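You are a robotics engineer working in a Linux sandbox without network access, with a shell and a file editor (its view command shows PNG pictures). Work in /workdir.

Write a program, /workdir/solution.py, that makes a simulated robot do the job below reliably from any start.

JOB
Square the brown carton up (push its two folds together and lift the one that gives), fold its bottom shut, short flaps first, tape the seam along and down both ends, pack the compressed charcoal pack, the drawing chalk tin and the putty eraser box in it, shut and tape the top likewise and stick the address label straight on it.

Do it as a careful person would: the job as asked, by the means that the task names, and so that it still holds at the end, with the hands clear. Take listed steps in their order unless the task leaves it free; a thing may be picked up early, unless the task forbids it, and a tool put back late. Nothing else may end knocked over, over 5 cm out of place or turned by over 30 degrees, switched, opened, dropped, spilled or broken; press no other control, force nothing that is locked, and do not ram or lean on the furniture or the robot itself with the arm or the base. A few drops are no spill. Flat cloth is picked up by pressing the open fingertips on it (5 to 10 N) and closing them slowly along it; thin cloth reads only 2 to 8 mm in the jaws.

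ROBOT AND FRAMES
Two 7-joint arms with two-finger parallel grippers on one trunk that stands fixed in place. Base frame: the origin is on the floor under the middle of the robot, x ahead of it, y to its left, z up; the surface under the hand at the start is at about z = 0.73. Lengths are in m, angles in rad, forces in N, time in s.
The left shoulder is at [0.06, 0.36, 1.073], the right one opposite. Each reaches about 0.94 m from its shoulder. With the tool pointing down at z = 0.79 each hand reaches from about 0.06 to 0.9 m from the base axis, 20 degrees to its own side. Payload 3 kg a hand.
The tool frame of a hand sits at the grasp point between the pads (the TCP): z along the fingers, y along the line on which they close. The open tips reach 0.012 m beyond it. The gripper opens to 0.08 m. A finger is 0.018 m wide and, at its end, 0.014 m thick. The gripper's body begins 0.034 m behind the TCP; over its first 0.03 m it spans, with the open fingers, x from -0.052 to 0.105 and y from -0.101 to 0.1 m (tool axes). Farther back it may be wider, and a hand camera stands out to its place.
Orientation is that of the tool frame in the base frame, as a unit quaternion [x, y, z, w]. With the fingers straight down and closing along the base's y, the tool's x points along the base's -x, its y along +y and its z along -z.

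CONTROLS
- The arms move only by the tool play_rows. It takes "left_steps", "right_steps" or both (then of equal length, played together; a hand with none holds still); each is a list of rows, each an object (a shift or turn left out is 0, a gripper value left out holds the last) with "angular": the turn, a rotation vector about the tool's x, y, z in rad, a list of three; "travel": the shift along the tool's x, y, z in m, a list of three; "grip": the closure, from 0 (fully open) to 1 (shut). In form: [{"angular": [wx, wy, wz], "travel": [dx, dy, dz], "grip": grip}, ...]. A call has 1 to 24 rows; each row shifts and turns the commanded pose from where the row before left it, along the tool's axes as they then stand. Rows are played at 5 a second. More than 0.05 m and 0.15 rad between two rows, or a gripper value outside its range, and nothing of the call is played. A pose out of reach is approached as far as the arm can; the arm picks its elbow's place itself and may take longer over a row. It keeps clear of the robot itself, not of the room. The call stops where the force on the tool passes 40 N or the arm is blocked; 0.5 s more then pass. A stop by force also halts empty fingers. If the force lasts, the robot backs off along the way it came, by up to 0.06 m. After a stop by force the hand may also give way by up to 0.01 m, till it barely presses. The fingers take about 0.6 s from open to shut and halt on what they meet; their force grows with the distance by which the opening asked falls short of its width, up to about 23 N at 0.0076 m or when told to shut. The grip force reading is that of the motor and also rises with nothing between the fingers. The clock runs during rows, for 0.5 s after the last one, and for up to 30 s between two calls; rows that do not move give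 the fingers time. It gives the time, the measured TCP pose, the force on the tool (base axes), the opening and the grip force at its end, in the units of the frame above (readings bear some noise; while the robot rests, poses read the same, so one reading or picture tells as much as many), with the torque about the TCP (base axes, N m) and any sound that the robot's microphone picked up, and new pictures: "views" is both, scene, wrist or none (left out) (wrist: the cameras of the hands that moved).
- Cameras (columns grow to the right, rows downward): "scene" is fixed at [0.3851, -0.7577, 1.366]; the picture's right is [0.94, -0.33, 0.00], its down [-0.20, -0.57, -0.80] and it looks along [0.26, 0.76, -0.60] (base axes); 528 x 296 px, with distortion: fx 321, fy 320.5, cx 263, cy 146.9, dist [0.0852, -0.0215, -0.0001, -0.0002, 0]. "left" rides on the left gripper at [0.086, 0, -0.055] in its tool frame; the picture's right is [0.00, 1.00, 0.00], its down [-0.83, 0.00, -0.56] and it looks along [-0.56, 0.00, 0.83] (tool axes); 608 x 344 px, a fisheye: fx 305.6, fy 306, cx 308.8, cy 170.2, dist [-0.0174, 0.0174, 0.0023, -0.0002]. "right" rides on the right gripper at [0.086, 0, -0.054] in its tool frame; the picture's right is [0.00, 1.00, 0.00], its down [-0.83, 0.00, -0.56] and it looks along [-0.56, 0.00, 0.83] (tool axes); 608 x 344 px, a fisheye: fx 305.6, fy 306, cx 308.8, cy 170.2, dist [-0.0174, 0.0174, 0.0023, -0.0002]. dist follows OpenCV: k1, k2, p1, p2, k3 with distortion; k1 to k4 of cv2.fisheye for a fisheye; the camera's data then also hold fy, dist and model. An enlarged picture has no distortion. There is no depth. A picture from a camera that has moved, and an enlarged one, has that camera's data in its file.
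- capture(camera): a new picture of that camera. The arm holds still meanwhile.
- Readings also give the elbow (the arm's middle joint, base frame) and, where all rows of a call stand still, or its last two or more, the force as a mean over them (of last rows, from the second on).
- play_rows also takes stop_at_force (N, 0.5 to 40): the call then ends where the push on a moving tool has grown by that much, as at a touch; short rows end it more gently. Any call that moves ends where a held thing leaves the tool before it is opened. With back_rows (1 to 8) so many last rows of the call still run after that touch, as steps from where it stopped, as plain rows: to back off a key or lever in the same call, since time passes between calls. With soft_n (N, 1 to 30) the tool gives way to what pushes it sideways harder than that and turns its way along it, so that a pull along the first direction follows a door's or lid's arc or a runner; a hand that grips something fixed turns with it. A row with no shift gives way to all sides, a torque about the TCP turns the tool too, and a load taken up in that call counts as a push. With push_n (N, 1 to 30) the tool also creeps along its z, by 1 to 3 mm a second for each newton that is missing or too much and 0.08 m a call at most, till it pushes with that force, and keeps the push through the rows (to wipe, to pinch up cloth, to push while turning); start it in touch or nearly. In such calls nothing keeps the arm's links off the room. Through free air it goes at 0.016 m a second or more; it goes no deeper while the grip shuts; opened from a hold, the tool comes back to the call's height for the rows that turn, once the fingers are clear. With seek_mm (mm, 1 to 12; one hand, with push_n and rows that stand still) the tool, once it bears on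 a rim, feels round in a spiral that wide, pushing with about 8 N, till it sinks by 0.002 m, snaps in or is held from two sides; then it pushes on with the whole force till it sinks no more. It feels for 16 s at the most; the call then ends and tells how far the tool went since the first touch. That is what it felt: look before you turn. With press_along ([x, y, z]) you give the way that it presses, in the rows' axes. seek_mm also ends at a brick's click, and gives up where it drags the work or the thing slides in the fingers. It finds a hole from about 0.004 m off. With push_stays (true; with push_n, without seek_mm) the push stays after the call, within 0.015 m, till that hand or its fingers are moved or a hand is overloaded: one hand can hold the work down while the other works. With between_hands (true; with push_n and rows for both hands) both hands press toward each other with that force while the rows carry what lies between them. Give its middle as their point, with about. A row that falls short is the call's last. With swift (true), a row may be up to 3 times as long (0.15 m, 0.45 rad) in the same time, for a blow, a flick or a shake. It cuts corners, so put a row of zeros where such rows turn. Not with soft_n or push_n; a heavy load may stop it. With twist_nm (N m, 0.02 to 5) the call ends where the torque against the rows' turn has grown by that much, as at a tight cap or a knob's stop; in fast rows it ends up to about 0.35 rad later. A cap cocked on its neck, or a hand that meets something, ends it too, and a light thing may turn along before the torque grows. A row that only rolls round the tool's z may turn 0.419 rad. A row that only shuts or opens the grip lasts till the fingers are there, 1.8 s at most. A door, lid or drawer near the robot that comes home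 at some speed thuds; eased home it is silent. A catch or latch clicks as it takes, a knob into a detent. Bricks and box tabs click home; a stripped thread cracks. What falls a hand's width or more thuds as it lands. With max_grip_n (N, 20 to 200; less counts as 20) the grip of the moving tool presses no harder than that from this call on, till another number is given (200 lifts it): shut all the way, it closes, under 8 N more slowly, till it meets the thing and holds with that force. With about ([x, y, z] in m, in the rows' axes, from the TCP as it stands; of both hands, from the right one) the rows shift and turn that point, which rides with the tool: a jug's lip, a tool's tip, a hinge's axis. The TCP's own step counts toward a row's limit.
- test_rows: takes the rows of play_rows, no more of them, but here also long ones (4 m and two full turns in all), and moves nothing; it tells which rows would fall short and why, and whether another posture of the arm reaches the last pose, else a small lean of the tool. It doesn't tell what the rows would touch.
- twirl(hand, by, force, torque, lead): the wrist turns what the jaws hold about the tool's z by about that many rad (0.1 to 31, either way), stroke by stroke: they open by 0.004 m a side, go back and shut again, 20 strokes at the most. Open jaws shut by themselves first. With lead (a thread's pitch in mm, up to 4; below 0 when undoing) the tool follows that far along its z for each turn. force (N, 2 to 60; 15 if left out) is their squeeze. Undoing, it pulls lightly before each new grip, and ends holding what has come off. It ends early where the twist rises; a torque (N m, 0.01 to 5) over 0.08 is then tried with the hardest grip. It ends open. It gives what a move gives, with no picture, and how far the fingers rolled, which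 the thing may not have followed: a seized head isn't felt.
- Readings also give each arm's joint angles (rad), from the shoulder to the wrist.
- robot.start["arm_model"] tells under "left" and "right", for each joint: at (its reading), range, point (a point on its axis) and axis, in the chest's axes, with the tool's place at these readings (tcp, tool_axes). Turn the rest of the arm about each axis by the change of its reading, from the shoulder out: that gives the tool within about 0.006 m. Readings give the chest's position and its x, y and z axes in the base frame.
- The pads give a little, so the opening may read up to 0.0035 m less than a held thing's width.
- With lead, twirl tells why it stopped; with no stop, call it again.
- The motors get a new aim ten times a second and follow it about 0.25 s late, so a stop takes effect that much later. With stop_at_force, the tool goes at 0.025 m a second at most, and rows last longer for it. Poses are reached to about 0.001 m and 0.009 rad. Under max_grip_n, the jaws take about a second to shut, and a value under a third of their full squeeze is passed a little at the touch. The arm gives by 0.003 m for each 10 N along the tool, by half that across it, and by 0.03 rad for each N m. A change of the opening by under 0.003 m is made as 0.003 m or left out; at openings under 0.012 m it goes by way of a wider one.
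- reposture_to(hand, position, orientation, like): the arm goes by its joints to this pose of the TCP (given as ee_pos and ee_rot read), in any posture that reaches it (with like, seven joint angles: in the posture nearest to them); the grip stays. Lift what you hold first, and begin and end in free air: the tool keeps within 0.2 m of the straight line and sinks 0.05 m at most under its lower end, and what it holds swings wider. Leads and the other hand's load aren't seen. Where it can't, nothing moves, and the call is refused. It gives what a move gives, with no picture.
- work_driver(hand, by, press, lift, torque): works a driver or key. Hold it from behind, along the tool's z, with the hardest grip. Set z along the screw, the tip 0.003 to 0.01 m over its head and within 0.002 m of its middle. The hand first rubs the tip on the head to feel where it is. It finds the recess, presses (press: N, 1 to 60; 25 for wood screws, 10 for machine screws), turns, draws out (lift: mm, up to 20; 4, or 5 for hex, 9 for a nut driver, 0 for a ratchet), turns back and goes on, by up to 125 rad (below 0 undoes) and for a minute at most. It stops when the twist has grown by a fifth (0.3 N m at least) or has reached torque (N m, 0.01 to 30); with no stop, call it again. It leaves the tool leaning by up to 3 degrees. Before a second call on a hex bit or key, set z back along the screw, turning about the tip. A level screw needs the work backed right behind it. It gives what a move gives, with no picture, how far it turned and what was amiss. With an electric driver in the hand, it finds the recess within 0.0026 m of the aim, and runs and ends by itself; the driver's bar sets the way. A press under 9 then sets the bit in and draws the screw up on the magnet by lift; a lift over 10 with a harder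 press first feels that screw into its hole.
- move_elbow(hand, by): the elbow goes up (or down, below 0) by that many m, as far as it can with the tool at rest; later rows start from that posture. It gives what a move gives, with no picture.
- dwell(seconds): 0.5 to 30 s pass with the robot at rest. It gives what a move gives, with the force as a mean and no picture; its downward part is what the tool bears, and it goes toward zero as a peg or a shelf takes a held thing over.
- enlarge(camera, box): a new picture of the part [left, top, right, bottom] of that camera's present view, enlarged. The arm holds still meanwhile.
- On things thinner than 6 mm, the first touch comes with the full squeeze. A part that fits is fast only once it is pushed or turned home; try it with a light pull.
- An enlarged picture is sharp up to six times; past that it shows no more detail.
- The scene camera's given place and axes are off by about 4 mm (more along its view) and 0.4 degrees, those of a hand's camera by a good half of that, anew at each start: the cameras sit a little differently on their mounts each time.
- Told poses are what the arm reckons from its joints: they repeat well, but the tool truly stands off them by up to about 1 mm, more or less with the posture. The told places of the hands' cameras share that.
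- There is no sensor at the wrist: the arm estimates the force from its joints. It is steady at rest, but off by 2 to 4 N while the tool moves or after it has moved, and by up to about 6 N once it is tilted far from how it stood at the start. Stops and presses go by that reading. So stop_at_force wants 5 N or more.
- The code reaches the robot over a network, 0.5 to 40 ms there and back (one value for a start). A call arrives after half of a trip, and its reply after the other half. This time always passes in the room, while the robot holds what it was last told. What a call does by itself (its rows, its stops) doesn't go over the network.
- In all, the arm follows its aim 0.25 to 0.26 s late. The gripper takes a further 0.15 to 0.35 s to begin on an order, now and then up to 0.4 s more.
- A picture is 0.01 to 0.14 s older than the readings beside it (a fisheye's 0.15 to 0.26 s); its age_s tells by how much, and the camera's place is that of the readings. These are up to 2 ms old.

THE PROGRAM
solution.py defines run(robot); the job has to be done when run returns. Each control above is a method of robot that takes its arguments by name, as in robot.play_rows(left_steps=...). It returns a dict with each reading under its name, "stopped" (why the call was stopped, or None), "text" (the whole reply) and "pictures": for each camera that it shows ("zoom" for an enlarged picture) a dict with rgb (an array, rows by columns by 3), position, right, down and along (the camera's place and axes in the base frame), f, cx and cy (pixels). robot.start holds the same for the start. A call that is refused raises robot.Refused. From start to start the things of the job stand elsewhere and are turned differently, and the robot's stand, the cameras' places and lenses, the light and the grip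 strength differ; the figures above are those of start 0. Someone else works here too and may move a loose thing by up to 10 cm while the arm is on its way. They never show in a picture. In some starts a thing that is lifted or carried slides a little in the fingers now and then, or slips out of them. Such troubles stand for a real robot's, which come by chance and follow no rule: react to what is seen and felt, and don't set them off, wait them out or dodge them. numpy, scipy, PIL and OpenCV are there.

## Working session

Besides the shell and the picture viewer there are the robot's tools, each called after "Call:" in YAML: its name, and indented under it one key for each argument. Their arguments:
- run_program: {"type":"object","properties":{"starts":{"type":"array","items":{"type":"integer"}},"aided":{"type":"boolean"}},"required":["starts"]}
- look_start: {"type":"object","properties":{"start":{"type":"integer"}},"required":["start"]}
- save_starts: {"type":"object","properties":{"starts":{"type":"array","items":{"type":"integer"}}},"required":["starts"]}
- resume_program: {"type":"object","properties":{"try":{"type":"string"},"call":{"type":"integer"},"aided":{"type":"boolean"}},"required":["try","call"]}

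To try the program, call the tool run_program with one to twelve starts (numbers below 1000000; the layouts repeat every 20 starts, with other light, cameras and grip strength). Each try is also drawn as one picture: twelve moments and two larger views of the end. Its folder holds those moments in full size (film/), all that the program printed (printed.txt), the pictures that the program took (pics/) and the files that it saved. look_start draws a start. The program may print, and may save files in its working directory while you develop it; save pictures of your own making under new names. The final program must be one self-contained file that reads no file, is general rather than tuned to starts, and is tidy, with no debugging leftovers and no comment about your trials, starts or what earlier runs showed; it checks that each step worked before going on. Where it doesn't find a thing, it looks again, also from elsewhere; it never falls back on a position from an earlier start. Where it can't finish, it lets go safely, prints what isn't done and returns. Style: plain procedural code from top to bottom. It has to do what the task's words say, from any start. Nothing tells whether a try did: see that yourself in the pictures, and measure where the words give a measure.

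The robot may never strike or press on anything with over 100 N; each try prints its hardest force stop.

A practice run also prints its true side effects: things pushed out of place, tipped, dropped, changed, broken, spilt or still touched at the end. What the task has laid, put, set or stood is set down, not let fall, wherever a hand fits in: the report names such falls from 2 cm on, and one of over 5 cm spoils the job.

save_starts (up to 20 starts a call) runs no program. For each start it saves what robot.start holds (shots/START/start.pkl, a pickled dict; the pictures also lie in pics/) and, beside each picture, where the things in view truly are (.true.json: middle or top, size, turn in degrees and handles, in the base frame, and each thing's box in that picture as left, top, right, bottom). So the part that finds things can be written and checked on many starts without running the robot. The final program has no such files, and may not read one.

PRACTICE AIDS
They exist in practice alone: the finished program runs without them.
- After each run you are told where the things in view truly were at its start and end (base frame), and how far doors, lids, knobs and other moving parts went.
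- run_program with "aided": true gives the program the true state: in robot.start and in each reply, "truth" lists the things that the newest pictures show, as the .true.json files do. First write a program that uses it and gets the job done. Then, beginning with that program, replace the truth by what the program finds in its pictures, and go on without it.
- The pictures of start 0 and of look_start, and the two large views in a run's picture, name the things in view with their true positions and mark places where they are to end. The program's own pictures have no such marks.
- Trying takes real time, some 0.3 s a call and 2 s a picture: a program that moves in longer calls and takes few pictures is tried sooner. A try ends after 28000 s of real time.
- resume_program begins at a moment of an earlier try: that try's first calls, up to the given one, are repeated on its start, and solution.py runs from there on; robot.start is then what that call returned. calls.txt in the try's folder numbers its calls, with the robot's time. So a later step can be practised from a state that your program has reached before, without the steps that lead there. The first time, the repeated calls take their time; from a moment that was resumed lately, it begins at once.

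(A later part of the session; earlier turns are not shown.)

View /workdir/v/all0.png

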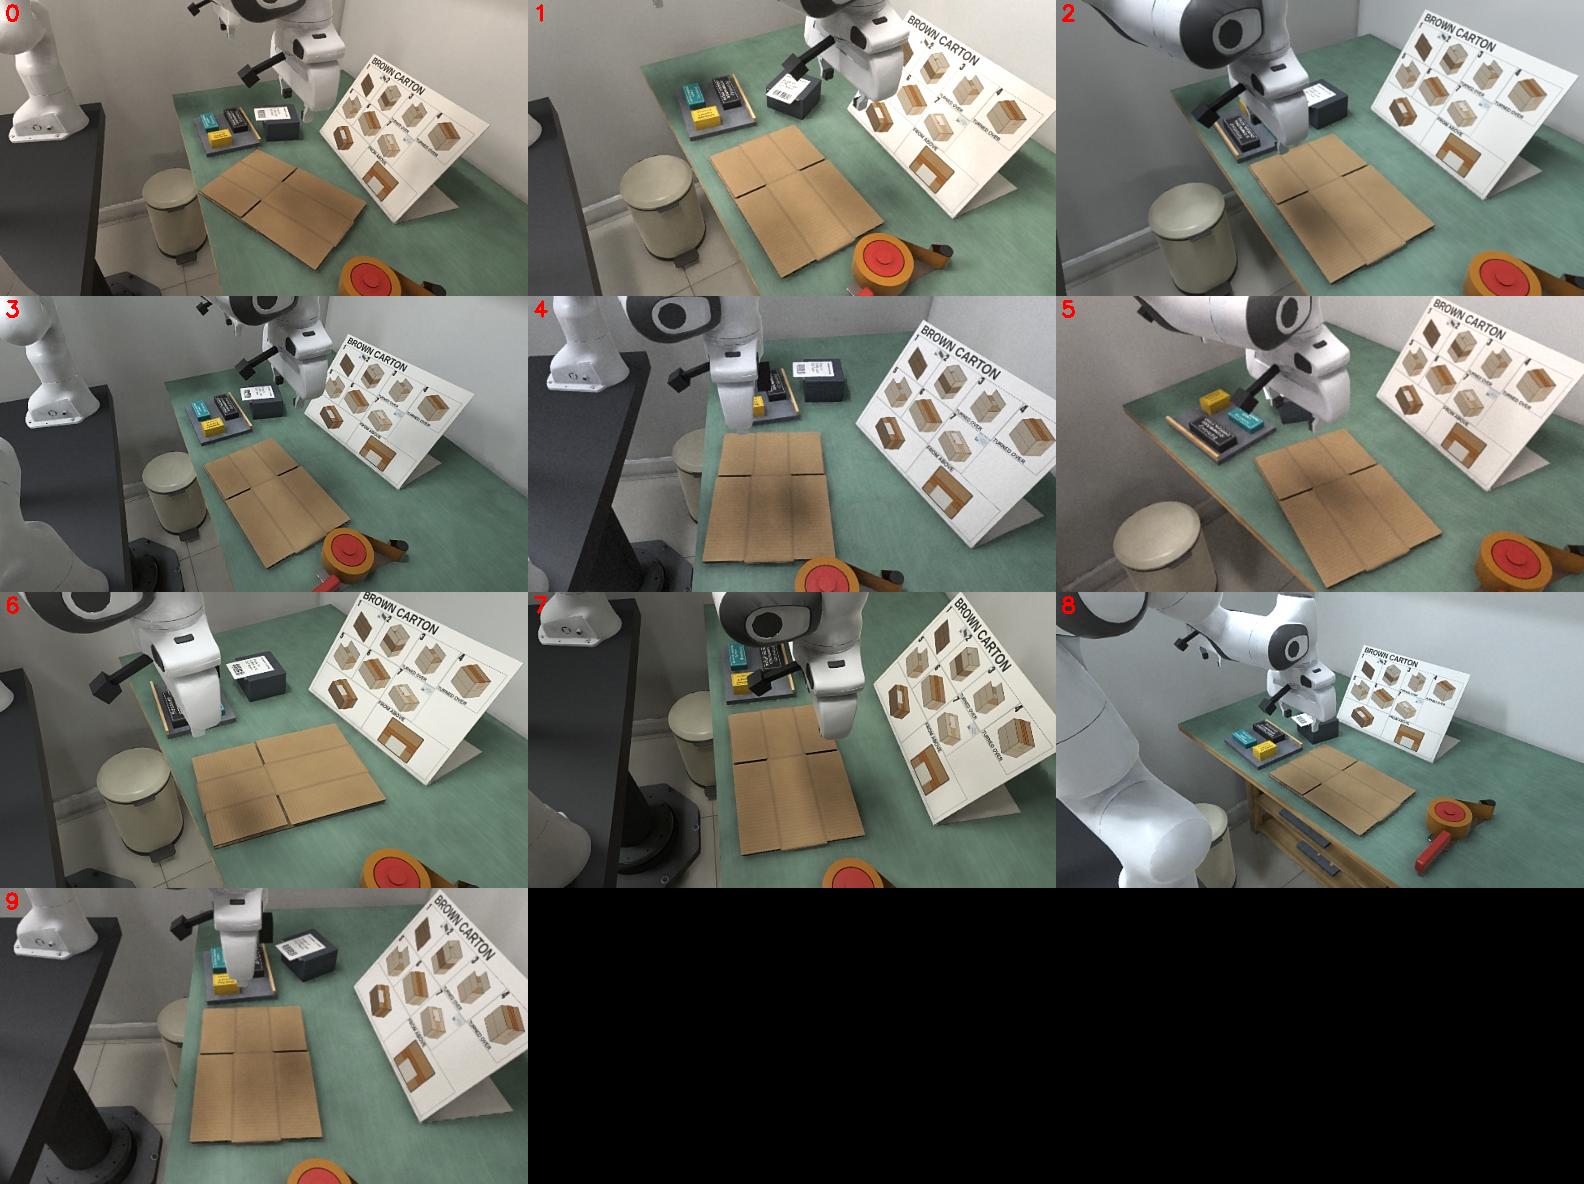

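View /workdir/v/all1.png

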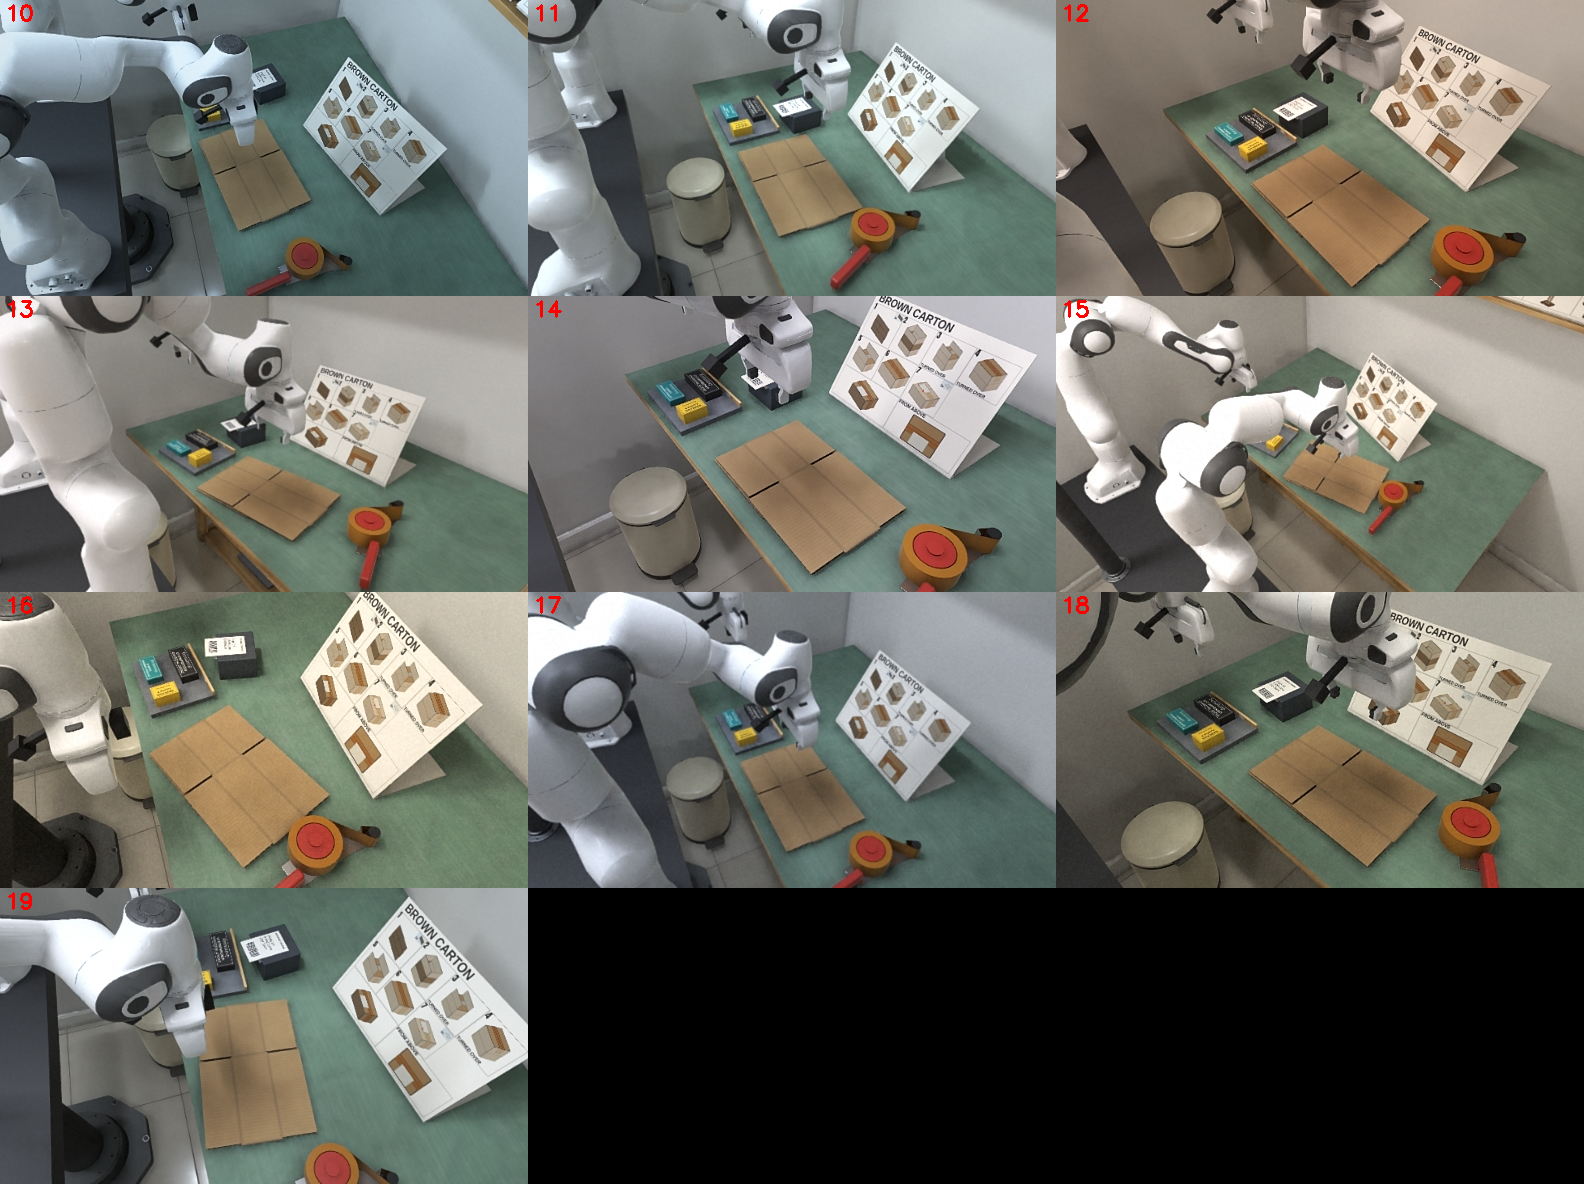

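```bash
cd /workdir; python3 -c "
import json,pickle
names=set()
T={}
for i in range(20):
  T[i]={}
  for c in ['scene','left','right']:
    for t in json.load(open(f'shots/{i}/pics/000_{c}.true.json'))['things']:
      T[i][t['name']]=t; names.add(t['name'])
print(sorted(names))
for n in sorted(names):
  if 'flap' in n or 'wall' in n: continue
  print(n)
  for i in range(20):
    t=T[i].get(n)
    if t: print('  ',i,{k:v for k,v in t.items() if k not in('name','box')})
"
```

```text
['address label', 'brown carton', 'brown carton back bottom flap', 'brown carton back top flap', 'brown carton back wall', 'brown carton front bottom flap', 'brown carton front top flap', 'brown carton inside', 'brown carton left bottom flap', 'brown carton left top flap', 'brown carton left wall', 'brown carton right bottom flap', 'brown carton right top flap', 'brown carton right wall', 'compressed charcoal pack', 'drawing chalk tin', 'label feeder', 'order board', 'putty eraser box', 'red tape gun']
address label
   0 {'centre': [0.722, 0.11, 0.805], 'size': [0.076, 0.114, 0.0], 'yaw': -103.0, 'tilt': 0, 'foot_top_z': [0.804, 0.806]}
   1 {'centre': [0.739, 0.126, 0.805], 'size': [0.076, 0.114, 0.0], 'yaw': -60.0, 'tilt': 0, 'foot_top_z': [0.804, 0.806]}
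   2 {'centre': [0.818, 0.123, 0.805], 'size': [0.076, 0.114, 0.0], 'yaw': -85.0, 'tilt': 0, 'foot_top_z': [0.804, 0.806]}
   3 {'centre': [0.663, 0.122, 0.805], 'size': [0.076, 0.114, 0.0], 'yaw': -104.0, 'tilt': 0, 'foot_top_z': [0.804, 0.806]}
   4 {'centre': [0.685, 0.222, 0.805], 'size': [0.076, 0.114, 0.0], 'yaw': -95.0, 'tilt': 0, 'foot_top_z': [0.804, 0.806]}
   5 {'centre': [0.784, 0.107, 0.805], 'size': [0.076, 0.114, 0.0], 'yaw': -120.0, 'tilt': 0, 'foot_top_z': [0.804, 0.806]}
   6 {'centre': [0.724, 0.109, 0.805], 'size': [0.076, 0.114, 0.0], 'yaw': -96.0, 'tilt': 0, 'foot_top_z': [0.804, 0.806]}
   7 {'centre': [0.66, 0.09, 0.805], 'size': [0.076, 0.114, 0.0], 'yaw': -90.0, 'tilt': 0, 'foot_top_z': [0.804, 0.806]}
   8 {'centre': [0.775, 0.032, 0.805], 'size': [0.076, 0.114, 0.0], 'yaw': -104.0, 'tilt': 0, 'foot_top_z': [0.804, 0.806]}
   9 {'centre': [0.729, 0.216, 0.805], 'size': [0.076, 0.114, 0.0], 'yaw': -63.0, 'tilt': 0, 'foot_top_z': [0.804, 0.806]}
   10 {'centre': [0.727, 0.119, 0.805], 'size': [0.076, 0.114, 0.0], 'yaw': -81.0, 'tilt': 0, 'foot_top_z': [0.804, 0.806]}
   11 {'centre': [0.699, 0.033, 0.805], 'size': [0.076, 0.114, 0.0], 'yaw': -86.0, 'tilt': 0, 'foot_top_z': [0.804, 0.806]}
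   12 {'centre': [0.655, 0.07, 0.805], 'size': [0.076, 0.114, 0.0], 'yaw': -87.0, 'tilt': 0, 'foot_top_z': [0.804, 0.806]}
   13 {'centre': [0.684, 0.141, 0.805], 'size': [0.076, 0.114, 0.0], 'yaw': -97.0, 'tilt': 0, 'foot_top_z': [0.804, 0.806]}
   14 {'centre': [0.76, 0.14, 0.805], 'size': [0.076, 0.114, 0.0], 'yaw': -90.0, 'tilt': 0, 'foot_top_z': [0.804, 0.806]}
   15 {'centre': [0.772, 0.076, 0.805], 'size': [0.076, 0.114, 0.0], 'yaw': -80.0, 'tilt': 0, 'foot_top_z': [0.804, 0.806]}
   16 {'centre': [0.771, 0.109, 0.805], 'size': [0.076, 0.114, 0.0], 'yaw': -105.0, 'tilt': 0, 'foot_top_z': [0.804, 0.806]}
   17 {'centre': [0.66, 0.14, 0.805], 'size': [0.076, 0.114, 0.0], 'yaw': -90.0, 'tilt': 0, 'foot_top_z': [0.804, 0.806]}
   18 {'centre': [0.729, 0.135, 0.805], 'size': [0.076, 0.114, 0.0], 'yaw': -98.0, 'tilt': 0, 'foot_top_z': [0.804, 0.806]}
   19 {'centre': [0.762, 0.181, 0.805], 'size': [0.076, 0.114, 0.0], 'yaw': -85.0, 'tilt': 0, 'foot_top_z': [0.804, 0.806]}
brown carton
   0 {'centre': [0.591, -0.132, 0.732], 'size': [0.22, 0.091, 0.004], 'yaw': -59.0, 'tilt': 0, 'foot_top_z': [0.73, 0.733]}
   1 {'centre': [0.594, -0.054, 0.732], 'size': [0.22, 0.091, 0.004], 'yaw': -89.0, 'tilt': 0, 'foot_top_z': [0.73, 0.733]}
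   2 {'centre': [0.698, -0.082, 0.732], 'size': [0.22, 0.091, 0.004], 'yaw': -92.0, 'tilt': 0, 'foot_top_z': [0.73, 0.733]}
   3 {'centre': [0.541, -0.174, 0.732], 'size': [0.22, 0.091, 0.004], 'yaw': -82.0, 'tilt': 0, 'foot_top_z': [0.73, 0.733]}
   4 {'centre': [0.542, -0.07, 0.732], 'size': [0.22, 0.091, 0.004], 'yaw': -95.0, 'tilt': 0, 'foot_top_z': [0.73, 0.733]}
   5 {'centre': [0.684, -0.128, 0.732], 'size': [0.22, 0.091, 0.004], 'yaw': -107.0, 'tilt': 0, 'foot_top_z': [0.73, 0.733]}
   6 {'centre': [0.562, -0.218, 0.732], 'size': [0.22, 0.091, 0.004], 'yaw': -10.0, 'tilt': 0, 'foot_top_z': [0.73, 0.733]}
   7 {'centre': [0.543, -0.155, 0.732], 'size': [0.22, 0.091, 0.004], 'yaw': -90.0, 'tilt': 0, 'foot_top_z': [0.73, 0.733]}
   8 {'centre': [0.643, -0.155, 0.732], 'size': [0.22, 0.091, 0.004], 'yaw': -90.0, 'tilt': 0, 'foot_top_z': [0.73, 0.733]}
   9 {'centre': [0.593, -0.055, 0.732], 'size': [0.22, 0.091, 0.004], 'yaw': -90.0, 'tilt': 0, 'foot_top_z': [0.73, 0.733]}
   10 {'centre': [0.593, -0.133, 0.732], 'size': [0.22, 0.091, 0.004], 'yaw': -82.0, 'tilt': 0, 'foot_top_z': [0.73, 0.733]}
   11 {'centre': [0.593, -0.155, 0.732], 'size': [0.22, 0.091, 0.004], 'yaw': -90.0, 'tilt': 0, 'foot_top_z': [0.73, 0.733]}
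   12 {'centre': [0.537, -0.163, 0.732], 'size': [0.22, 0.091, 0.004], 'yaw': -90.0, 'tilt': 0, 'foot_top_z': [0.73, 0.733]}
   13 {'centre': [0.54, -0.111, 0.732], 'size': [0.22, 0.091, 0.004], 'yaw': -78.0, 'tilt': 0, 'foot_top_z': [0.73, 0.733]}
   14 {'centre': [0.643, -0.105, 0.732], 'size': [0.22, 0.091, 0.004], 'yaw': -90.0, 'tilt': 0, 'foot_top_z': [0.73, 0.733]}
   15 {'centre': [0.638, -0.183, 0.732], 'size': [0.22, 0.091, 0.004], 'yaw': -75.0, 'tilt': 0, 'foot_top_z': [0.73, 0.733]}
   16 {'centre': [0.644, -0.19, 0.732], 'size': [0.22, 0.091, 0.004], 'yaw': -70.0, 'tilt': 0, 'foot_top_z': [0.73, 0.733]}
   17 {'centre': [0.543, -0.105, 0.732], 'size': [0.22, 0.091, 0.004], 'yaw': -90.0, 'tilt': 0, 'foot_top_z': [0.73, 0.733]}
   18 {'centre': [0.63, -0.112, 0.732], 'size': [0.22, 0.091, 0.004], 'yaw': -91.0, 'tilt': 0, 'foot_top_z': [0.73, 0.733]}
   19 {'centre': [0.646, -0.05, 0.732], 'size': [0.22, 0.091, 0.004], 'yaw': -98.0, 'tilt': 0, 'foot_top_z': [0.73, 0.733]}
brown carton inside
   0 {'top': [0.557, -0.152, 0.813], 'size': [0.208, 0.148], 'yaw': -59.0}
   1 {'top': [0.554, -0.054, 0.813], 'size': [0.208, 0.148], 'yaw': -89.0}
   2 {'top': [0.658, -0.081, 0.813], 'size': [0.208, 0.148], 'yaw': -92.0}
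   3 {'top': [0.502, -0.179, 0.813], 'size': [0.208, 0.148], 'yaw': -82.0}
   4 {'top': [0.503, -0.067, 0.813], 'size': [0.208, 0.148], 'yaw': -95.0}
   5 {'top': [0.646, -0.116, 0.813], 'size': [0.208, 0.148], 'yaw': -107.0}
   6 {'top': [0.555, -0.257, 0.813], 'size': [0.208, 0.148], 'yaw': -10.0}
   7 {'top': [0.503, -0.155, 0.813], 'size': [0.208, 0.148], 'yaw': -90.0}
   8 {'top': [0.603, -0.155, 0.813], 'size': [0.208, 0.148], 'yaw': -90.0}
   9 {'top': [0.553, -0.055, 0.813], 'size': [0.208, 0.148], 'yaw': -90.0}
   10 {'top': [0.554, -0.138, 0.813], 'size': [0.208, 0.148], 'yaw': -82.0}
   11 {'top': [0.553, -0.155, 0.813], 'size': [0.208, 0.148], 'yaw': -90.0}
   12 {'top': [0.497, -0.164, 0.813], 'size': [0.208, 0.148], 'yaw': -90.0}
   13 {'top': [0.502, -0.12, 0.813], 'size': [0.208, 0.148], 'yaw': -78.0}
   14 {'top': [0.603, -0.105, 0.813], 'size': [0.208, 0.148], 'yaw': -90.0}
   15 {'top': [0.6, -0.193, 0.813], 'size': [0.208, 0.148], 'yaw': -75.0}
   16 {'top': [0.606, -0.203, 0.813], 'size': [0.208, 0.148], 'yaw': -70.0}
   17 {'top': [0.503, -0.105, 0.813], 'size': [0.208, 0.148], 'yaw': -90.0}
   18 {'top': [0.591, -0.112, 0.813], 'size': [0.208, 0.148], 'yaw': -91.0}
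   19 {'top': [0.607, -0.044, 0.813], 'size': [0.208, 0.148], 'yaw': -98.0}
compressed charcoal pack
   0 {'centre': [0.611, 0.18, 0.76], 'size': [0.13, 0.05, 0.024], 'yaw': -89.0, 'tilt': 0, 'foot_top_z': [0.748, 0.772]}
   1 {'centre': [0.602, 0.25, 0.76], 'size': [0.13, 0.05, 0.024], 'yaw': -99.0, 'tilt': 0, 'foot_top_z': [0.748, 0.772]}
   2 {'centre': [0.607, 0.13, 0.76], 'size': [0.13, 0.05, 0.024], 'yaw': 88.0, 'tilt': 0, 'foot_top_z': [0.748, 0.772]}
   3 {'centre': [0.55, 0.145, 0.76], 'size': [0.13, 0.05, 0.024], 'yaw': -88.0, 'tilt': 0, 'foot_top_z': [0.748, 0.772]}
   4 {'centre': [0.57, 0.223, 0.76], 'size': [0.13, 0.05, 0.024], 'yaw': -84.0, 'tilt': 0, 'foot_top_z': [0.748, 0.772]}
   5 {'centre': [0.567, 0.132, 0.76], 'size': [0.13, 0.05, 0.024], 'yaw': 92.0, 'tilt': 0, 'foot_top_z': [0.748, 0.772]}
   6 {'centre': [0.501, 0.088, 0.76], 'size': [0.13, 0.05, 0.024], 'yaw': 84.0, 'tilt': 0, 'foot_top_z': [0.748, 0.772]}
   7 {'centre': [0.552, 0.13, 0.76], 'size': [0.13, 0.05, 0.024], 'yaw': -90.0, 'tilt': 0, 'foot_top_z': [0.748, 0.772]}
   8 {'centre': [0.654, 0.12, 0.76], 'size': [0.13, 0.05, 0.024], 'yaw': -95.0, 'tilt': 0, 'foot_top_z': [0.748, 0.772]}
   9 {'centre': [0.596, 0.223, 0.76], 'size': [0.13, 0.05, 0.024], 'yaw': -84.0, 'tilt': 0, 'foot_top_z': [0.748, 0.772]}
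   10 {'centre': [0.599, 0.142, 0.76], 'size': [0.13, 0.05, 0.024], 'yaw': -89.0, 'tilt': 0, 'foot_top_z': [0.748, 0.772]}
   11 {'centre': [0.589, 0.136, 0.76], 'size': [0.13, 0.05, 0.024], 'yaw': -89.0, 'tilt': 0, 'foot_top_z': [0.748, 0.772]}
   12 {'centre': [0.551, 0.132, 0.76], 'size': [0.13, 0.05, 0.024], 'yaw': -88.0, 'tilt': 0, 'foot_top_z': [0.748, 0.772]}
   13 {'centre': [0.543, 0.183, 0.76], 'size': [0.13, 0.05, 0.024], 'yaw': -83.0, 'tilt': 0, 'foot_top_z': [0.748, 0.772]}
   14 {'centre': [0.626, 0.267, 0.76], 'size': [0.13, 0.05, 0.024], 'yaw': -90.0, 'tilt': 0, 'foot_top_z': [0.748, 0.772]}
   15 {'centre': [0.643, 0.151, 0.76], 'size': [0.13, 0.05, 0.024], 'yaw': -79.0, 'tilt': 0, 'foot_top_z': [0.748, 0.772]}
   16 {'centre': [0.647, 0.13, 0.76], 'size': [0.13, 0.05, 0.024], 'yaw': -87.0, 'tilt': 0, 'foot_top_z': [0.748, 0.772]}
   17 {'centre': [0.552, 0.18, 0.76], 'size': [0.13, 0.05, 0.024], 'yaw': -90.0, 'tilt': 0, 'foot_top_z': [0.748, 0.772]}
   18 {'centre': [0.583, 0.238, 0.76], 'size': [0.13, 0.05, 0.024], 'yaw': -92.0, 'tilt': 0, 'foot_top_z': [0.748, 0.772]}
   19 {'centre': [0.65, 0.236, 0.76], 'size': [0.13, 0.05, 0.024], 'yaw': -93.0, 'tilt': 0, 'foot_top_z': [0.748, 0.772]}
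drawing chalk tin
   0 {'centre': [0.521, 0.193, 0.759], 'size': [0.095, 0.046, 0.022], 'yaw': -89.0, 'tilt': 0, 'foot_top_z': [0.748, 0.77]}
   1 {'centre': [0.515, 0.278, 0.759], 'size': [0.095, 0.046, 0.022], 'yaw': -99.0, 'tilt': 0, 'foot_top_z': [0.748, 0.77]}
   2 {'centre': [0.696, 0.112, 0.759], 'size': [0.095, 0.046, 0.022], 'yaw': 88.0, 'tilt': 0, 'foot_top_z': [0.748, 0.77]}
   3 {'centre': [0.459, 0.157, 0.759], 'size': [0.095, 0.046, 0.022], 'yaw': -88.0, 'tilt': 0, 'foot_top_z': [0.748, 0.77]}
   4 {'centre': [0.479, 0.229, 0.759], 'size': [0.095, 0.046, 0.022], 'yaw': -84.0, 'tilt': 0, 'foot_top_z': [0.748, 0.77]}
   5 {'centre': [0.658, 0.12, 0.759], 'size': [0.095, 0.046, 0.022], 'yaw': 92.0, 'tilt': 0, 'foot_top_z': [0.748, 0.77]}
   6 {'centre': [0.589, 0.064, 0.759], 'size': [0.095, 0.046, 0.022], 'yaw': 84.0, 'tilt': 0, 'foot_top_z': [0.748, 0.77]}
   7 {'centre': [0.462, 0.145, 0.759], 'size': [0.095, 0.046, 0.022], 'yaw': -90.0, 'tilt': 0, 'foot_top_z': [0.748, 0.77]}
   8 {'centre': [0.565, 0.142, 0.759], 'size': [0.095, 0.046, 0.022], 'yaw': -95.0, 'tilt': 0, 'foot_top_z': [0.748, 0.77]}
   9 {'centre': [0.505, 0.229, 0.759], 'size': [0.095, 0.046, 0.022], 'yaw': -84.0, 'tilt': 0, 'foot_top_z': [0.748, 0.77]}
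   10 {'centre': [0.509, 0.156, 0.759], 'size': [0.095, 0.046, 0.022], 'yaw': -89.0, 'tilt': 0, 'foot_top_z': [0.748, 0.77]}
   11 {'centre': [0.499, 0.151, 0.759], 'size': [0.095, 0.046, 0.022], 'yaw': -89.0, 'tilt': 0, 'foot_top_z': [0.748, 0.77]}
   12 {'centre': [0.461, 0.143, 0.759], 'size': [0.095, 0.046, 0.022], 'yaw': -88.0, 'tilt': 0, 'foot_top_z': [0.748, 0.77]}
   13 {'centre': [0.452, 0.187, 0.759], 'size': [0.095, 0.046, 0.022], 'yaw': -83.0, 'tilt': 0, 'foot_top_z': [0.748, 0.77]}
   14 {'centre': [0.536, 0.282, 0.759], 'size': [0.095, 0.046, 0.022], 'yaw': -90.0, 'tilt': 0, 'foot_top_z': [0.748, 0.77]}
   15 {'centre': [0.552, 0.148, 0.759], 'size': [0.095, 0.046, 0.022], 'yaw': -79.0, 'tilt': 0, 'foot_top_z': [0.748, 0.77]}
   16 {'centre': [0.556, 0.14, 0.759], 'size': [0.095, 0.046, 0.022], 'yaw': -87.0, 'tilt': 0, 'foot_top_z': [0.748, 0.77]}
   17 {'centre': [0.462, 0.195, 0.759], 'size': [0.095, 0.046, 0.022], 'yaw': -90.0, 'tilt': 0, 'foot_top_z': [0.748, 0.77]}
   18 {'centre': [0.493, 0.256, 0.759], 'size': [0.095, 0.046, 0.022], 'yaw': -92.0, 'tilt': 0, 'foot_top_z': [0.748, 0.77]}
   19 {'centre': [0.561, 0.256, 0.759], 'size': [0.095, 0.046, 0.022], 'yaw': -93.0, 'tilt': 0, 'foot_top_z': [0.748, 0.77]}
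label feeder
   0 {'centre': [0.747, 0.104, 0.767], 'size': [0.12, 0.118, 0.075], 'yaw': -103.0, 'tilt': 0, 'foot_top_z': [0.73, 0.805]}
   3 {'centre': [0.688, 0.115, 0.767], 'size': [0.12, 0.118, 0.075], 'yaw': -104.0, 'tilt': 0, 'foot_top_z': [0.73, 0.805]}
   5 {'centre': [0.807, 0.094, 0.767], 'size': [0.12, 0.118, 0.075], 'yaw': -120.0, 'tilt': 0, 'foot_top_z': [0.73, 0.805]}
   6 {'centre': [0.75, 0.106, 0.767], 'size': [0.12, 0.118, 0.075], 'yaw': -96.0, 'tilt': 0, 'foot_top_z': [0.73, 0.805]}
   7 {'centre': [0.686, 0.09, 0.767], 'size': [0.12, 0.118, 0.075], 'yaw': -90.0, 'tilt': 0, 'foot_top_z': [0.73, 0.805]}
   10 {'centre': [0.753, 0.124, 0.767], 'size': [0.12, 0.118, 0.075], 'yaw': -81.0, 'tilt': 0, 'foot_top_z': [0.73, 0.805]}
   11 {'centre': [0.725, 0.035, 0.767], 'size': [0.12, 0.118, 0.075], 'yaw': -86.0, 'tilt': 0, 'foot_top_z': [0.73, 0.805]}
   12 {'centre': [0.681, 0.071, 0.767], 'size': [0.12, 0.118, 0.075], 'yaw': -87.0, 'tilt': 0, 'foot_top_z': [0.73, 0.805]}
   15 {'centre': [0.798, 0.081, 0.767], 'size': [0.12, 0.118, 0.075], 'yaw': -80.0, 'tilt': 0, 'foot_top_z': [0.73, 0.805]}
   16 {'centre': [0.796, 0.102, 0.767], 'size': [0.12, 0.118, 0.075], 'yaw': -105.0, 'tilt': 0, 'foot_top_z': [0.73, 0.805]}
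   18 {'centre': [0.755, 0.132, 0.767], 'size': [0.12, 0.118, 0.075], 'yaw': -98.0, 'tilt': 0, 'foot_top_z': [0.73, 0.805]}
   19 {'centre': [0.788, 0.183, 0.767], 'size': [0.12, 0.118, 0.075], 'yaw': -85.0, 'tilt': 0, 'foot_top_z': [0.73, 0.805]}
order board
   0 {'centre': [0.567, 0.149, 0.746], 'size': [0.22, 0.18, 0.032], 'yaw': -89.0, 'tilt': 0, 'foot_top_z': [0.73, 0.762]}
   1 {'centre': [0.553, 0.227, 0.746], 'size': [0.22, 0.18, 0.032], 'yaw': -99.0, 'tilt': 0, 'foot_top_z': [0.73, 0.762]}
   2 {'centre': [0.653, 0.158, 0.746], 'size': [0.22, 0.18, 0.032], 'yaw': 88.0, 'tilt': 0, 'foot_top_z': [0.73, 0.762]}
   3 {'centre': [0.506, 0.114, 0.746], 'size': [0.22, 0.18, 0.032], 'yaw': -88.0, 'tilt': 0, 'foot_top_z': [0.73, 0.762]}
   5 {'centre': [0.611, 0.164, 0.746], 'size': [0.22, 0.18, 0.032], 'yaw': 92.0, 'tilt': 0, 'foot_top_z': [0.73, 0.762]}
   6 {'centre': [0.548, 0.113, 0.746], 'size': [0.22, 0.18, 0.032], 'yaw': 84.0, 'tilt': 0, 'foot_top_z': [0.73, 0.762]}
   7 {'centre': [0.507, 0.1, 0.746], 'size': [0.22, 0.18, 0.032], 'yaw': -90.0, 'tilt': 0, 'foot_top_z': [0.73, 0.762]}
   8 {'centre': [0.606, 0.094, 0.746], 'size': [0.22, 0.18, 0.032], 'yaw': -95.0, 'tilt': 0, 'foot_top_z': [0.73, 0.762]}
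   10 {'centre': [0.554, 0.112, 0.746], 'size': [0.22, 0.18, 0.032], 'yaw': -89.0, 'tilt': 0, 'foot_top_z': [0.73, 0.762]}
   11 {'centre': [0.544, 0.106, 0.746], 'size': [0.22, 0.18, 0.032], 'yaw': -89.0, 'tilt': 0, 'foot_top_z': [0.73, 0.762]}
   12 {'centre': [0.508, 0.1, 0.746], 'size': [0.22, 0.18, 0.032], 'yaw': -88.0, 'tilt': 0, 'foot_top_z': [0.73, 0.762]}
   13 {'centre': [0.502, 0.148, 0.746], 'size': [0.22, 0.18, 0.032], 'yaw': -83.0, 'tilt': 0, 'foot_top_z': [0.73, 0.762]}
   14 {'centre': [0.581, 0.237, 0.746], 'size': [0.22, 0.18, 0.032], 'yaw': -90.0, 'tilt': 0, 'foot_top_z': [0.73, 0.762]}
   15 {'centre': [0.605, 0.113, 0.746], 'size': [0.22, 0.18, 0.032], 'yaw': -79.0, 'tilt': 0, 'foot_top_z': [0.73, 0.762]}
   16 {'centre': [0.604, 0.097, 0.746], 'size': [0.22, 0.18, 0.032], 'yaw': -87.0, 'tilt': 0, 'foot_top_z': [0.73, 0.762]}
   18 {'centre': [0.537, 0.209, 0.746], 'size': [0.22, 0.18, 0.032], 'yaw': -92.0, 'tilt': 0, 'foot_top_z': [0.73, 0.762]}
   19 {'centre': [0.603, 0.209, 0.746], 'size': [0.22, 0.18, 0.032], 'yaw': -93.0, 'tilt': 0, 'foot_top_z': [0.73, 0.762]}
putty eraser box
   0 {'centre': [0.533, 0.079, 0.765], 'size': [0.066, 0.044, 0.034], 'yaw': 1.0, 'tilt': 0, 'foot_top_z': [0.748, 0.782]}
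   1 {'centre': [0.508, 0.163, 0.765], 'size': [0.066, 0.044, 0.034], 'yaw': -9.0, 'tilt': 0, 'foot_top_z': [0.748, 0.782]}
   2 {'centre': [0.69, 0.227, 0.765], 'size': [0.066, 0.044, 0.034], 'yaw': 178.0, 'tilt': 0, 'foot_top_z': [0.748, 0.782]}
   3 {'centre': [0.473, 0.043, 0.765], 'size': [0.066, 0.044, 0.034], 'yaw': 2.0, 'tilt': 0, 'foot_top_z': [0.748, 0.782]}
   4 {'centre': [0.5, 0.115, 0.765], 'size': [0.066, 0.044, 0.034], 'yaw': 6.0, 'tilt': 0, 'foot_top_z': [0.748, 0.782]}
   5 {'centre': [0.644, 0.235, 0.765], 'size': [0.066, 0.044, 0.034], 'yaw': -178.0, 'tilt': 0, 'foot_top_z': [0.748, 0.782]}
   6 {'centre': [0.59, 0.179, 0.765], 'size': [0.066, 0.044, 0.034], 'yaw': 174.0, 'tilt': 0, 'foot_top_z': [0.748, 0.782]}
   7 {'centre': [0.472, 0.03, 0.765], 'size': [0.066, 0.044, 0.034], 'yaw': 0.0, 'tilt': 0, 'foot_top_z': [0.748, 0.782]}
   8 {'centre': [0.566, 0.027, 0.765], 'size': [0.066, 0.044, 0.034], 'yaw': -5.0, 'tilt': 0, 'foot_top_z': [0.748, 0.782]}
   9 {'centre': [0.527, 0.115, 0.765], 'size': [0.066, 0.044, 0.034], 'yaw': 6.0, 'tilt': 0, 'foot_top_z': [0.748, 0.782]}
   10 {'centre': [0.52, 0.041, 0.765], 'size': [0.066, 0.044, 0.034], 'yaw': 1.0, 'tilt': 0, 'foot_top_z': [0.748, 0.782]}
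   11 {'centre': [0.51, 0.036, 0.765], 'size': [0.066, 0.044, 0.034], 'yaw': 1.0, 'tilt': 0, 'foot_top_z': [0.748, 0.782]}
   12 {'centre': [0.475, 0.029, 0.765], 'size': [0.066, 0.044, 0.034], 'yaw': 2.0, 'tilt': 0, 'foot_top_z': [0.748, 0.782]}
   13 {'centre': [0.476, 0.074, 0.765], 'size': [0.066, 0.044, 0.034], 'yaw': 7.0, 'tilt': 0, 'foot_top_z': [0.748, 0.782]}
   14 {'centre': [0.546, 0.167, 0.765], 'size': [0.066, 0.044, 0.034], 'yaw': 0.0, 'tilt': 0, 'foot_top_z': [0.748, 0.782]}
   15 {'centre': [0.584, 0.037, 0.765], 'size': [0.066, 0.044, 0.034], 'yaw': 11.0, 'tilt': 0, 'foot_top_z': [0.748, 0.782]}
   16 {'centre': [0.573, 0.026, 0.765], 'size': [0.066, 0.044, 0.034], 'yaw': 3.0, 'tilt': 0, 'foot_top_z': [0.748, 0.782]}
   17 {'centre': [0.472, 0.08, 0.765], 'size': [0.066, 0.044, 0.034], 'yaw': 0.0, 'tilt': 0, 'foot_top_z': [0.748, 0.782]}
   18 {'centre': [0.499, 0.141, 0.765], 'size': [0.066, 0.044, 0.034], 'yaw': -2.0, 'tilt': 0, 'foot_top_z': [0.748, 0.782]}
   19 {'centre': [0.564, 0.141, 0.765], 'size': [0.066, 0.044, 0.034], 'yaw': -3.0, 'tilt': 0, 'foot_top_z': [0.748, 0.782]}
red tape gun
   1 {'centre': [0.611, -0.414, 0.759], 'size': [0.307, 0.125, 0.058], 'yaw': 8.0, 'tilt': 0, 'foot_top_z': [0.73, 0.788], 'handles': [[0.521, -0.444, 0.759]]}
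   11 {'centre': [0.661, -0.531, 0.759], 'size': [0.307, 0.125, 0.058], 'yaw': 23.0, 'tilt': 0, 'foot_top_z': [0.73, 0.788], 'handles': [[0.581, -0.584, 0.759]]}
   15 {'centre': [0.683, -0.516, 0.759], 'size': [0.307, 0.125, 0.058], 'yaw': 4.0, 'tilt': 0, 'foot_top_z': [0.73, 0.788], 'handles': [[0.591, -0.539, 0.759]]}
```

```bash
cd /workdir; cat > lib0.py <<'EOF'
import numpy as np, cv2, time
from scipy.spatial.transform import Rotation as Rot

def Rz(a): return Rot.from_euler('z',a).as_matrix()
def Ry(a): return Rot.from_euler('y',a).as_matrix()
def Rx(a): return Rot.from_euler('x',a).as_matrix()
DOWN=np.diag([-1.,1.,-1.])
D=np.pi/180
S={}
def note(r):
    if 'left_ee_pos' in r or 'right_ee_pos' in r: S['r']={**S.get('r',{}),**r}
    return r
def pose(h):
    r=S['r']; return np.array(r[h+'_ee_pos']),Rot.from_quat(r[h+'_ee_rot']).as_matrix()
def rows_between(p0,R0,p1,R1,n,grip=None):
    w=Rot.from_matrix(R0.T@R1).as_rotvec(); out=[];R=R0
    for i in range(n):
        row={'travel':(R.T@(p1-p0)/n).tolist(),'angular':(w/n).tolist()}
        if grip is not None: row['grip']=grip
        out.append(row); R=R@Rot.from_rotvec(w/n).as_matrix()
    return out
def count(p0,R0,p1,R1,v=0.045,w=0.14):
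    return max(1,int(np.ceil(max(np.linalg.norm(p1-p0)/v,Rot.from_matrix(R0.T@R1).magnitude()/w))))
def move(h,p,R=None,grip=None,v=0.045,w=0.14,**kw):
    p0,R0=pose(h); p=np.array(p,float); R=R0 if R is None else R
    rows=rows_between(p0,R0,p,R,count(p0,R0,p,R,v,w),grip)
    for i in range(0,len(rows),24):
        r=note(S['robot'].play_rows(**{h+'_steps':rows[i:i+24]},**kw))
        if r['stopped']: print('stopped',r['stopped']); break
    q,Q=pose(h); print(h,'at',q.round(4),'err',(q-p).round(4),round(Rot.from_matrix(Q.T@R).magnitude(),3),'F',r[h+'_contact_force'])
    return r
def save(name,pic):
    import pickle
    cv2.imwrite(name+'.png',np.asarray(pic['rgb'])[:,:,::-1]); pickle.dump(pic,open(name+'.pkl','wb'))
EOF
cat > e1.py <<'EOF'
def run(robot):
    S['robot']=robot; note(robot.start)
    print(robot.start.get('truth'))
    move('right',[0.62,-0.13,1.05],DOWN)
    r=robot.capture(camera='right'); save('a',r['pictures']['right'])
    move('right',[0.68,-0.15,1.02],Ry(-25*D)@DOWN)
    r=robot.capture(camera='right'); save('b',r['pictures']['right'])
    print(r['text'])
    r=robot.enlarge(camera='right',box=[150,0,450,170]); save('c',r['pictures']['zoom'])
    print(r['text'],{k:v for k,v in r['pictures']['zoom'].items() if k!='rgb'}, r['pictures']['zoom']['rgb'].shape)
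    r=robot.enlarge(camera='right',box=[150,100,450,270]); save('d',r['pictures']['zoom'])
    move('right',[0.60,-0.50,1.0],Ry(34*D)@DOWN)
    r=robot.capture(camera='right'); save('e',r['pictures']['right'])
    r=robot.enlarge(camera='scene',box=[310,45,500,230]); save('f',r['pictures']['zoom'])
EOF
cat lib0.py e1.py > solution.py
```

```text
(no output)
```

Call:
run_program:
  starts: [0]
  aided: true

```text
start 0: the program ran to its end; ended at 7 s after 9 calls; force stops 0; side effects: none; picture: runs/002_start0/film.png
truly, at the start (base frame, m): brown carton middle [0.591, -0.132, 0.732], turned -59.0 degrees; compressed charcoal pack middle [0.611, 0.18, 0.76], turned -89.0 degrees; brown carton inside top [0.557, -0.152, 0.813], turned -59.0 degrees; drawing chalk tin middle [0.521, 0.193, 0.759], turned -89.0 degrees; putty eraser box middle [0.533, 0.079, 0.765], turned 1.0 degrees; address label middle [0.722, 0.11, 0.805], turned -103.0 degrees; order board middle [0.567, 0.149, 0.746], turned -89.0 degrees; brown carton back bottom flap middle [0.6, -0.313, 0.741], turned to 0.0 degrees (shut 90.0, open 0.0); brown carton back wall middle [0.674, -0.268, 0.741], turned to 178.0 degrees (shut 90.0, open 0.0); label feeder middle [0.747, 0.104, 0.767], turned -103.0 degrees; brown carton right bottom flap middle [0.619, -0.337, 0.735], turned to -0.0 degrees (shut 90.0, open 0.0); brown carton back top flap middle [0.748, -0.223, 0.741], turned to 0.0 degrees (shut 90.0, open 0.0); brown carton front bottom flap middle [0.517, -0.176, 0.732], turned to 0.0 degrees (shut 90.0, open 0.0); brown carton left bottom flap middle [0.505, -0.149, 0.738], turned to 0.0 degrees (shut 90.0, open 0.0); brown carton left wall middle [0.576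, -0.106, 0.738], turned to 2.0 degrees (shut 90.0, open 0.0); brown carton front top flap middle [0.665, -0.087, 0.732], turned to 0.0 degrees (shut 90.0, open 0.0)
truly, at the end (base frame, m): brown carton middle [0.591, -0.132, 0.732], turned -59.0 degrees; compressed charcoal pack middle [0.611, 0.18, 0.76], turned -89.0 degrees; brown carton inside top [0.557, -0.152, 0.813], turned -59.0 degrees; drawing chalk tin middle [0.521, 0.193, 0.759], turned -89.0 degrees; putty eraser box middle [0.533, 0.079, 0.765], turned 1.0 degrees; address label middle [0.722, 0.11, 0.805], turned -103.0 degrees; red tape gun middle [0.661, -0.513, 0.759], turned 3.0 degrees; brown carton right bottom flap middle [0.619, -0.337, 0.735], turned to -0.0 degrees (shut 90.0, open 0.0); brown carton back bottom flap middle [0.6, -0.313, 0.741], turned to 0.0 degrees (shut 90.0, open 0.0); order board middle [0.567, 0.149, 0.746], turned -89.0 degrees; label feeder middle [0.747, 0.104, 0.767], turned -103.0 degrees; brown carton back wall middle [0.674, -0.268, 0.741], turned to 178.0 degrees (shut 90.0, open 0.0); brown carton back top flap middle [0.748, -0.223, 0.741], turned to 0.0 degrees (shut 90.0, open 0.0); brown carton front bottom flap middle [0.517, -0.176, 0.732], turned to 0.0 degrees (shut 90.0, open 0.0); brown carton left top flap middle [0.646, -0.063, 0.738], turned to 0.0 degrees (shut 90.0, open 0.0); brown carton left bottom flap middle [0.505, -0.149, 0.738], turned to 0.0 degrees (shut 90.0, open 0.0)
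truly, parts that move: brown carton back bottom flap turns from 90 (shut) to 0 (open) degrees: 0 at the start, 0 to 0 on the way, 0 at the end; brown carton back wall turns from 90 (shut) to 0 (open) degrees: 178 at the start, 178 to 178 on the way, 178 at the end; brown carton right bottom flap turns from 90 (shut) to 0 (open) degrees: -0 at the start, -0 to -0 on the way, -0 at the end; brown carton back top flap turns from 90 (shut) to 0 (open) degrees: 0 at the start, 0 to 0 on the way, 0 at the end; brown carton front bottom flap turns from 90 (shut) to 0 (open) degrees: 0 at the start, 0 to 0 on the way, 0 at the end; brown carton left bottom flap turns from 90 (shut) to 0 (open) degrees: 0 at the start, 0 to 0 on the way, 0 at the end; brown carton left wall turns from 90 (shut) to 0 (open) degrees: 2 at the start, 2 to 2 on the way, 2 at the end; brown carton front top flap turns from 90 (shut) to 0 (open) degrees: 0 at the start, 0 to 0 on the way, 0 at the end
_top_z': [0.73, 0.762]}, {'name': 'brown carton back bottom flap', 'centre': [0.6, -0.313, 0.741], 'handles': [[0.591, -0.36, 0.741]], 'moves': 'turns', 'axis': [0.52, -0.85, 0.0], 'pivot': [0.635, -0.292, 0.741], 'now': 0.0, 'shut_open': [90.0, 0.0]}, {'name': 'brown carton back wall', 'centre': [0.674, -0.268, 0.741], 'moves': 'turns', 'axis': [-0.85, -0.52, 0.0], 'pivot': [0.731, -0.362, 0.739], 'now': 178.0, 'shut_open': [90.0, 0.0]}, {'name': 'label feeder', 'centre': [0.747, 0.104, 0.767], 'size': [0.12, 0.118, 0.075], 'yaw': -103.0, 'tilt': 0, 'foot_top_z': [0.73, 0.805]}, {'name': 'brown carton right bottom flap', 'centre': [0.619, -0.337, 0.735], 'handles': [[0.579, -0.332, 0.734]], 'moves': 'turns', 'axis': [-0.52, 0.85, -0.03], 'pivot': [0.654, -0.316, 0.735], 'now': -0.0, 'shut_open': [90.0,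 0.0]}, {'name': 'brown carton back top flap', 'centre': [0.748, -0.223, 0.741], 'handles': [[0.776, -0.207, 0.741]], 'moves': 'turns', 'axis': [-0.52, 0.85, 0.0], 'pivot': [0.713, -0.245, 0.741], 'now': 0.0, 'shut_open': [90.0, 0.0]}, {'name': 'brown carton front bottom flap', 'centre': [0.517, -0.176, 0.732], 'handles': [[0.471, -0.163, 0.732]], 'moves': 'turns', 'axis': [-0.52, 0.85, 0.0], 'pivot': [0.552, -0.155, 0.732], 'now': 0.0, 'shut_open': [90.0, 0.0]}, {'name': 'brown carton left bottom flap', 'centre': [0.505, -0.149, 0.738], 'handles': [[0.491, -0.187, 0.739]], 'moves': 'turns', 'axis': [0.52, -0.85, 0.03], 'pivot': [0.54, -0.128, 0.738], 'now': 0.0, 'shut_open': [90.0, 0.0]}, {'name': 'brown carton left wall', 'centre': [0.576, -0.106, 0.738], 'moves': 'turns', 'axis': [-0.85, -0.52, 0.0], 'pivot': [0.617, -0.174, 0.739], 'now': 2.0, 'shut_open': [90.0, 0.0]}, {'name': 'brown carton front top flap', 'centre': [0.665, -0.087, 0.732], 'handles': [[0.693, -0.07, 0.732]], 'moves': 'turns', 'axis': [0.52, -0.85, 0.0], 'pivot': [0.63, -0.108, 0.732], 'now': 0.0, 'shut_open': [90.0, 0.0]}]
right at [ 0.6198 -0.1319  1.05  ] err [-0.0002 -0.0019  0.    ] 0.002 F [0.9, -0.8, -0.3]
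right at [ 0.6797 -0.1488  1.0195] err [-0.0003  0.0012 -0.0005] 0.004 F [-0.6, -2.9, 1.5]
taken
1.63 times; it has an f, cx and cy of its own {'position': array([ 0.5785, -0.1476,  1.0321]), 'right': array([0.0041, 1.    , 0.    ]), 'down': array([ 0.5105, -0.0021,  0.8598]), 'along': array([ 0.8598, -0.0035, -0.5105]), 'f': 497.7, 'cx': 325.4, 'cy': 478.2, 'age_s': 0.209} (608, 608, 3)
right at [ 0.6005 -0.5001  1.0005] err [ 0.0005 -0.0001  0.0005] 0.007 F [1.7, -0.5, 0.3]
```

```bash
cd /workdir; ls -R runs/002_start0; cat runs/002_start0/calls.txt
```

```text
runs/002_start0:
a.pkl
a.png
b.pkl
b.png
c.pkl
c.png
calls.txt
d.pkl
d.png
e.pkl
e.png
f.pkl
f.png
film
film.png
pics
printed.txt
solution.py

runs/002_start0/film:
00_0s.png
01_0s.png
02_0s.png
03_7s.png
04_7s.png
05_7s.png
06_7s.png
07_7s.png
08_7s.png
09_7s.png
10_7s.png
11_7s.png

runs/002_start0/pics:
000_left.json
000_left.png
000_right.json
000_right.png
000_scene.json
000_scene.png
002_right.json
002_right.png
004_right.json
004_right.png
005_zoom.json
005_zoom.png
006_zoom.json
006_zoom.png
009_right.json
009_right.png
010_zoom.json
010_zoom.png
1 2.1 s play_rows
2 2.1 s capture
3 4.2 s play_rows
4 4.2 s capture
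5 4.3 s enlarge
6 4.3 s enlarge
7 6.8 s play_rows
8 6.8 s capture
9 6.9 s enlarge
```

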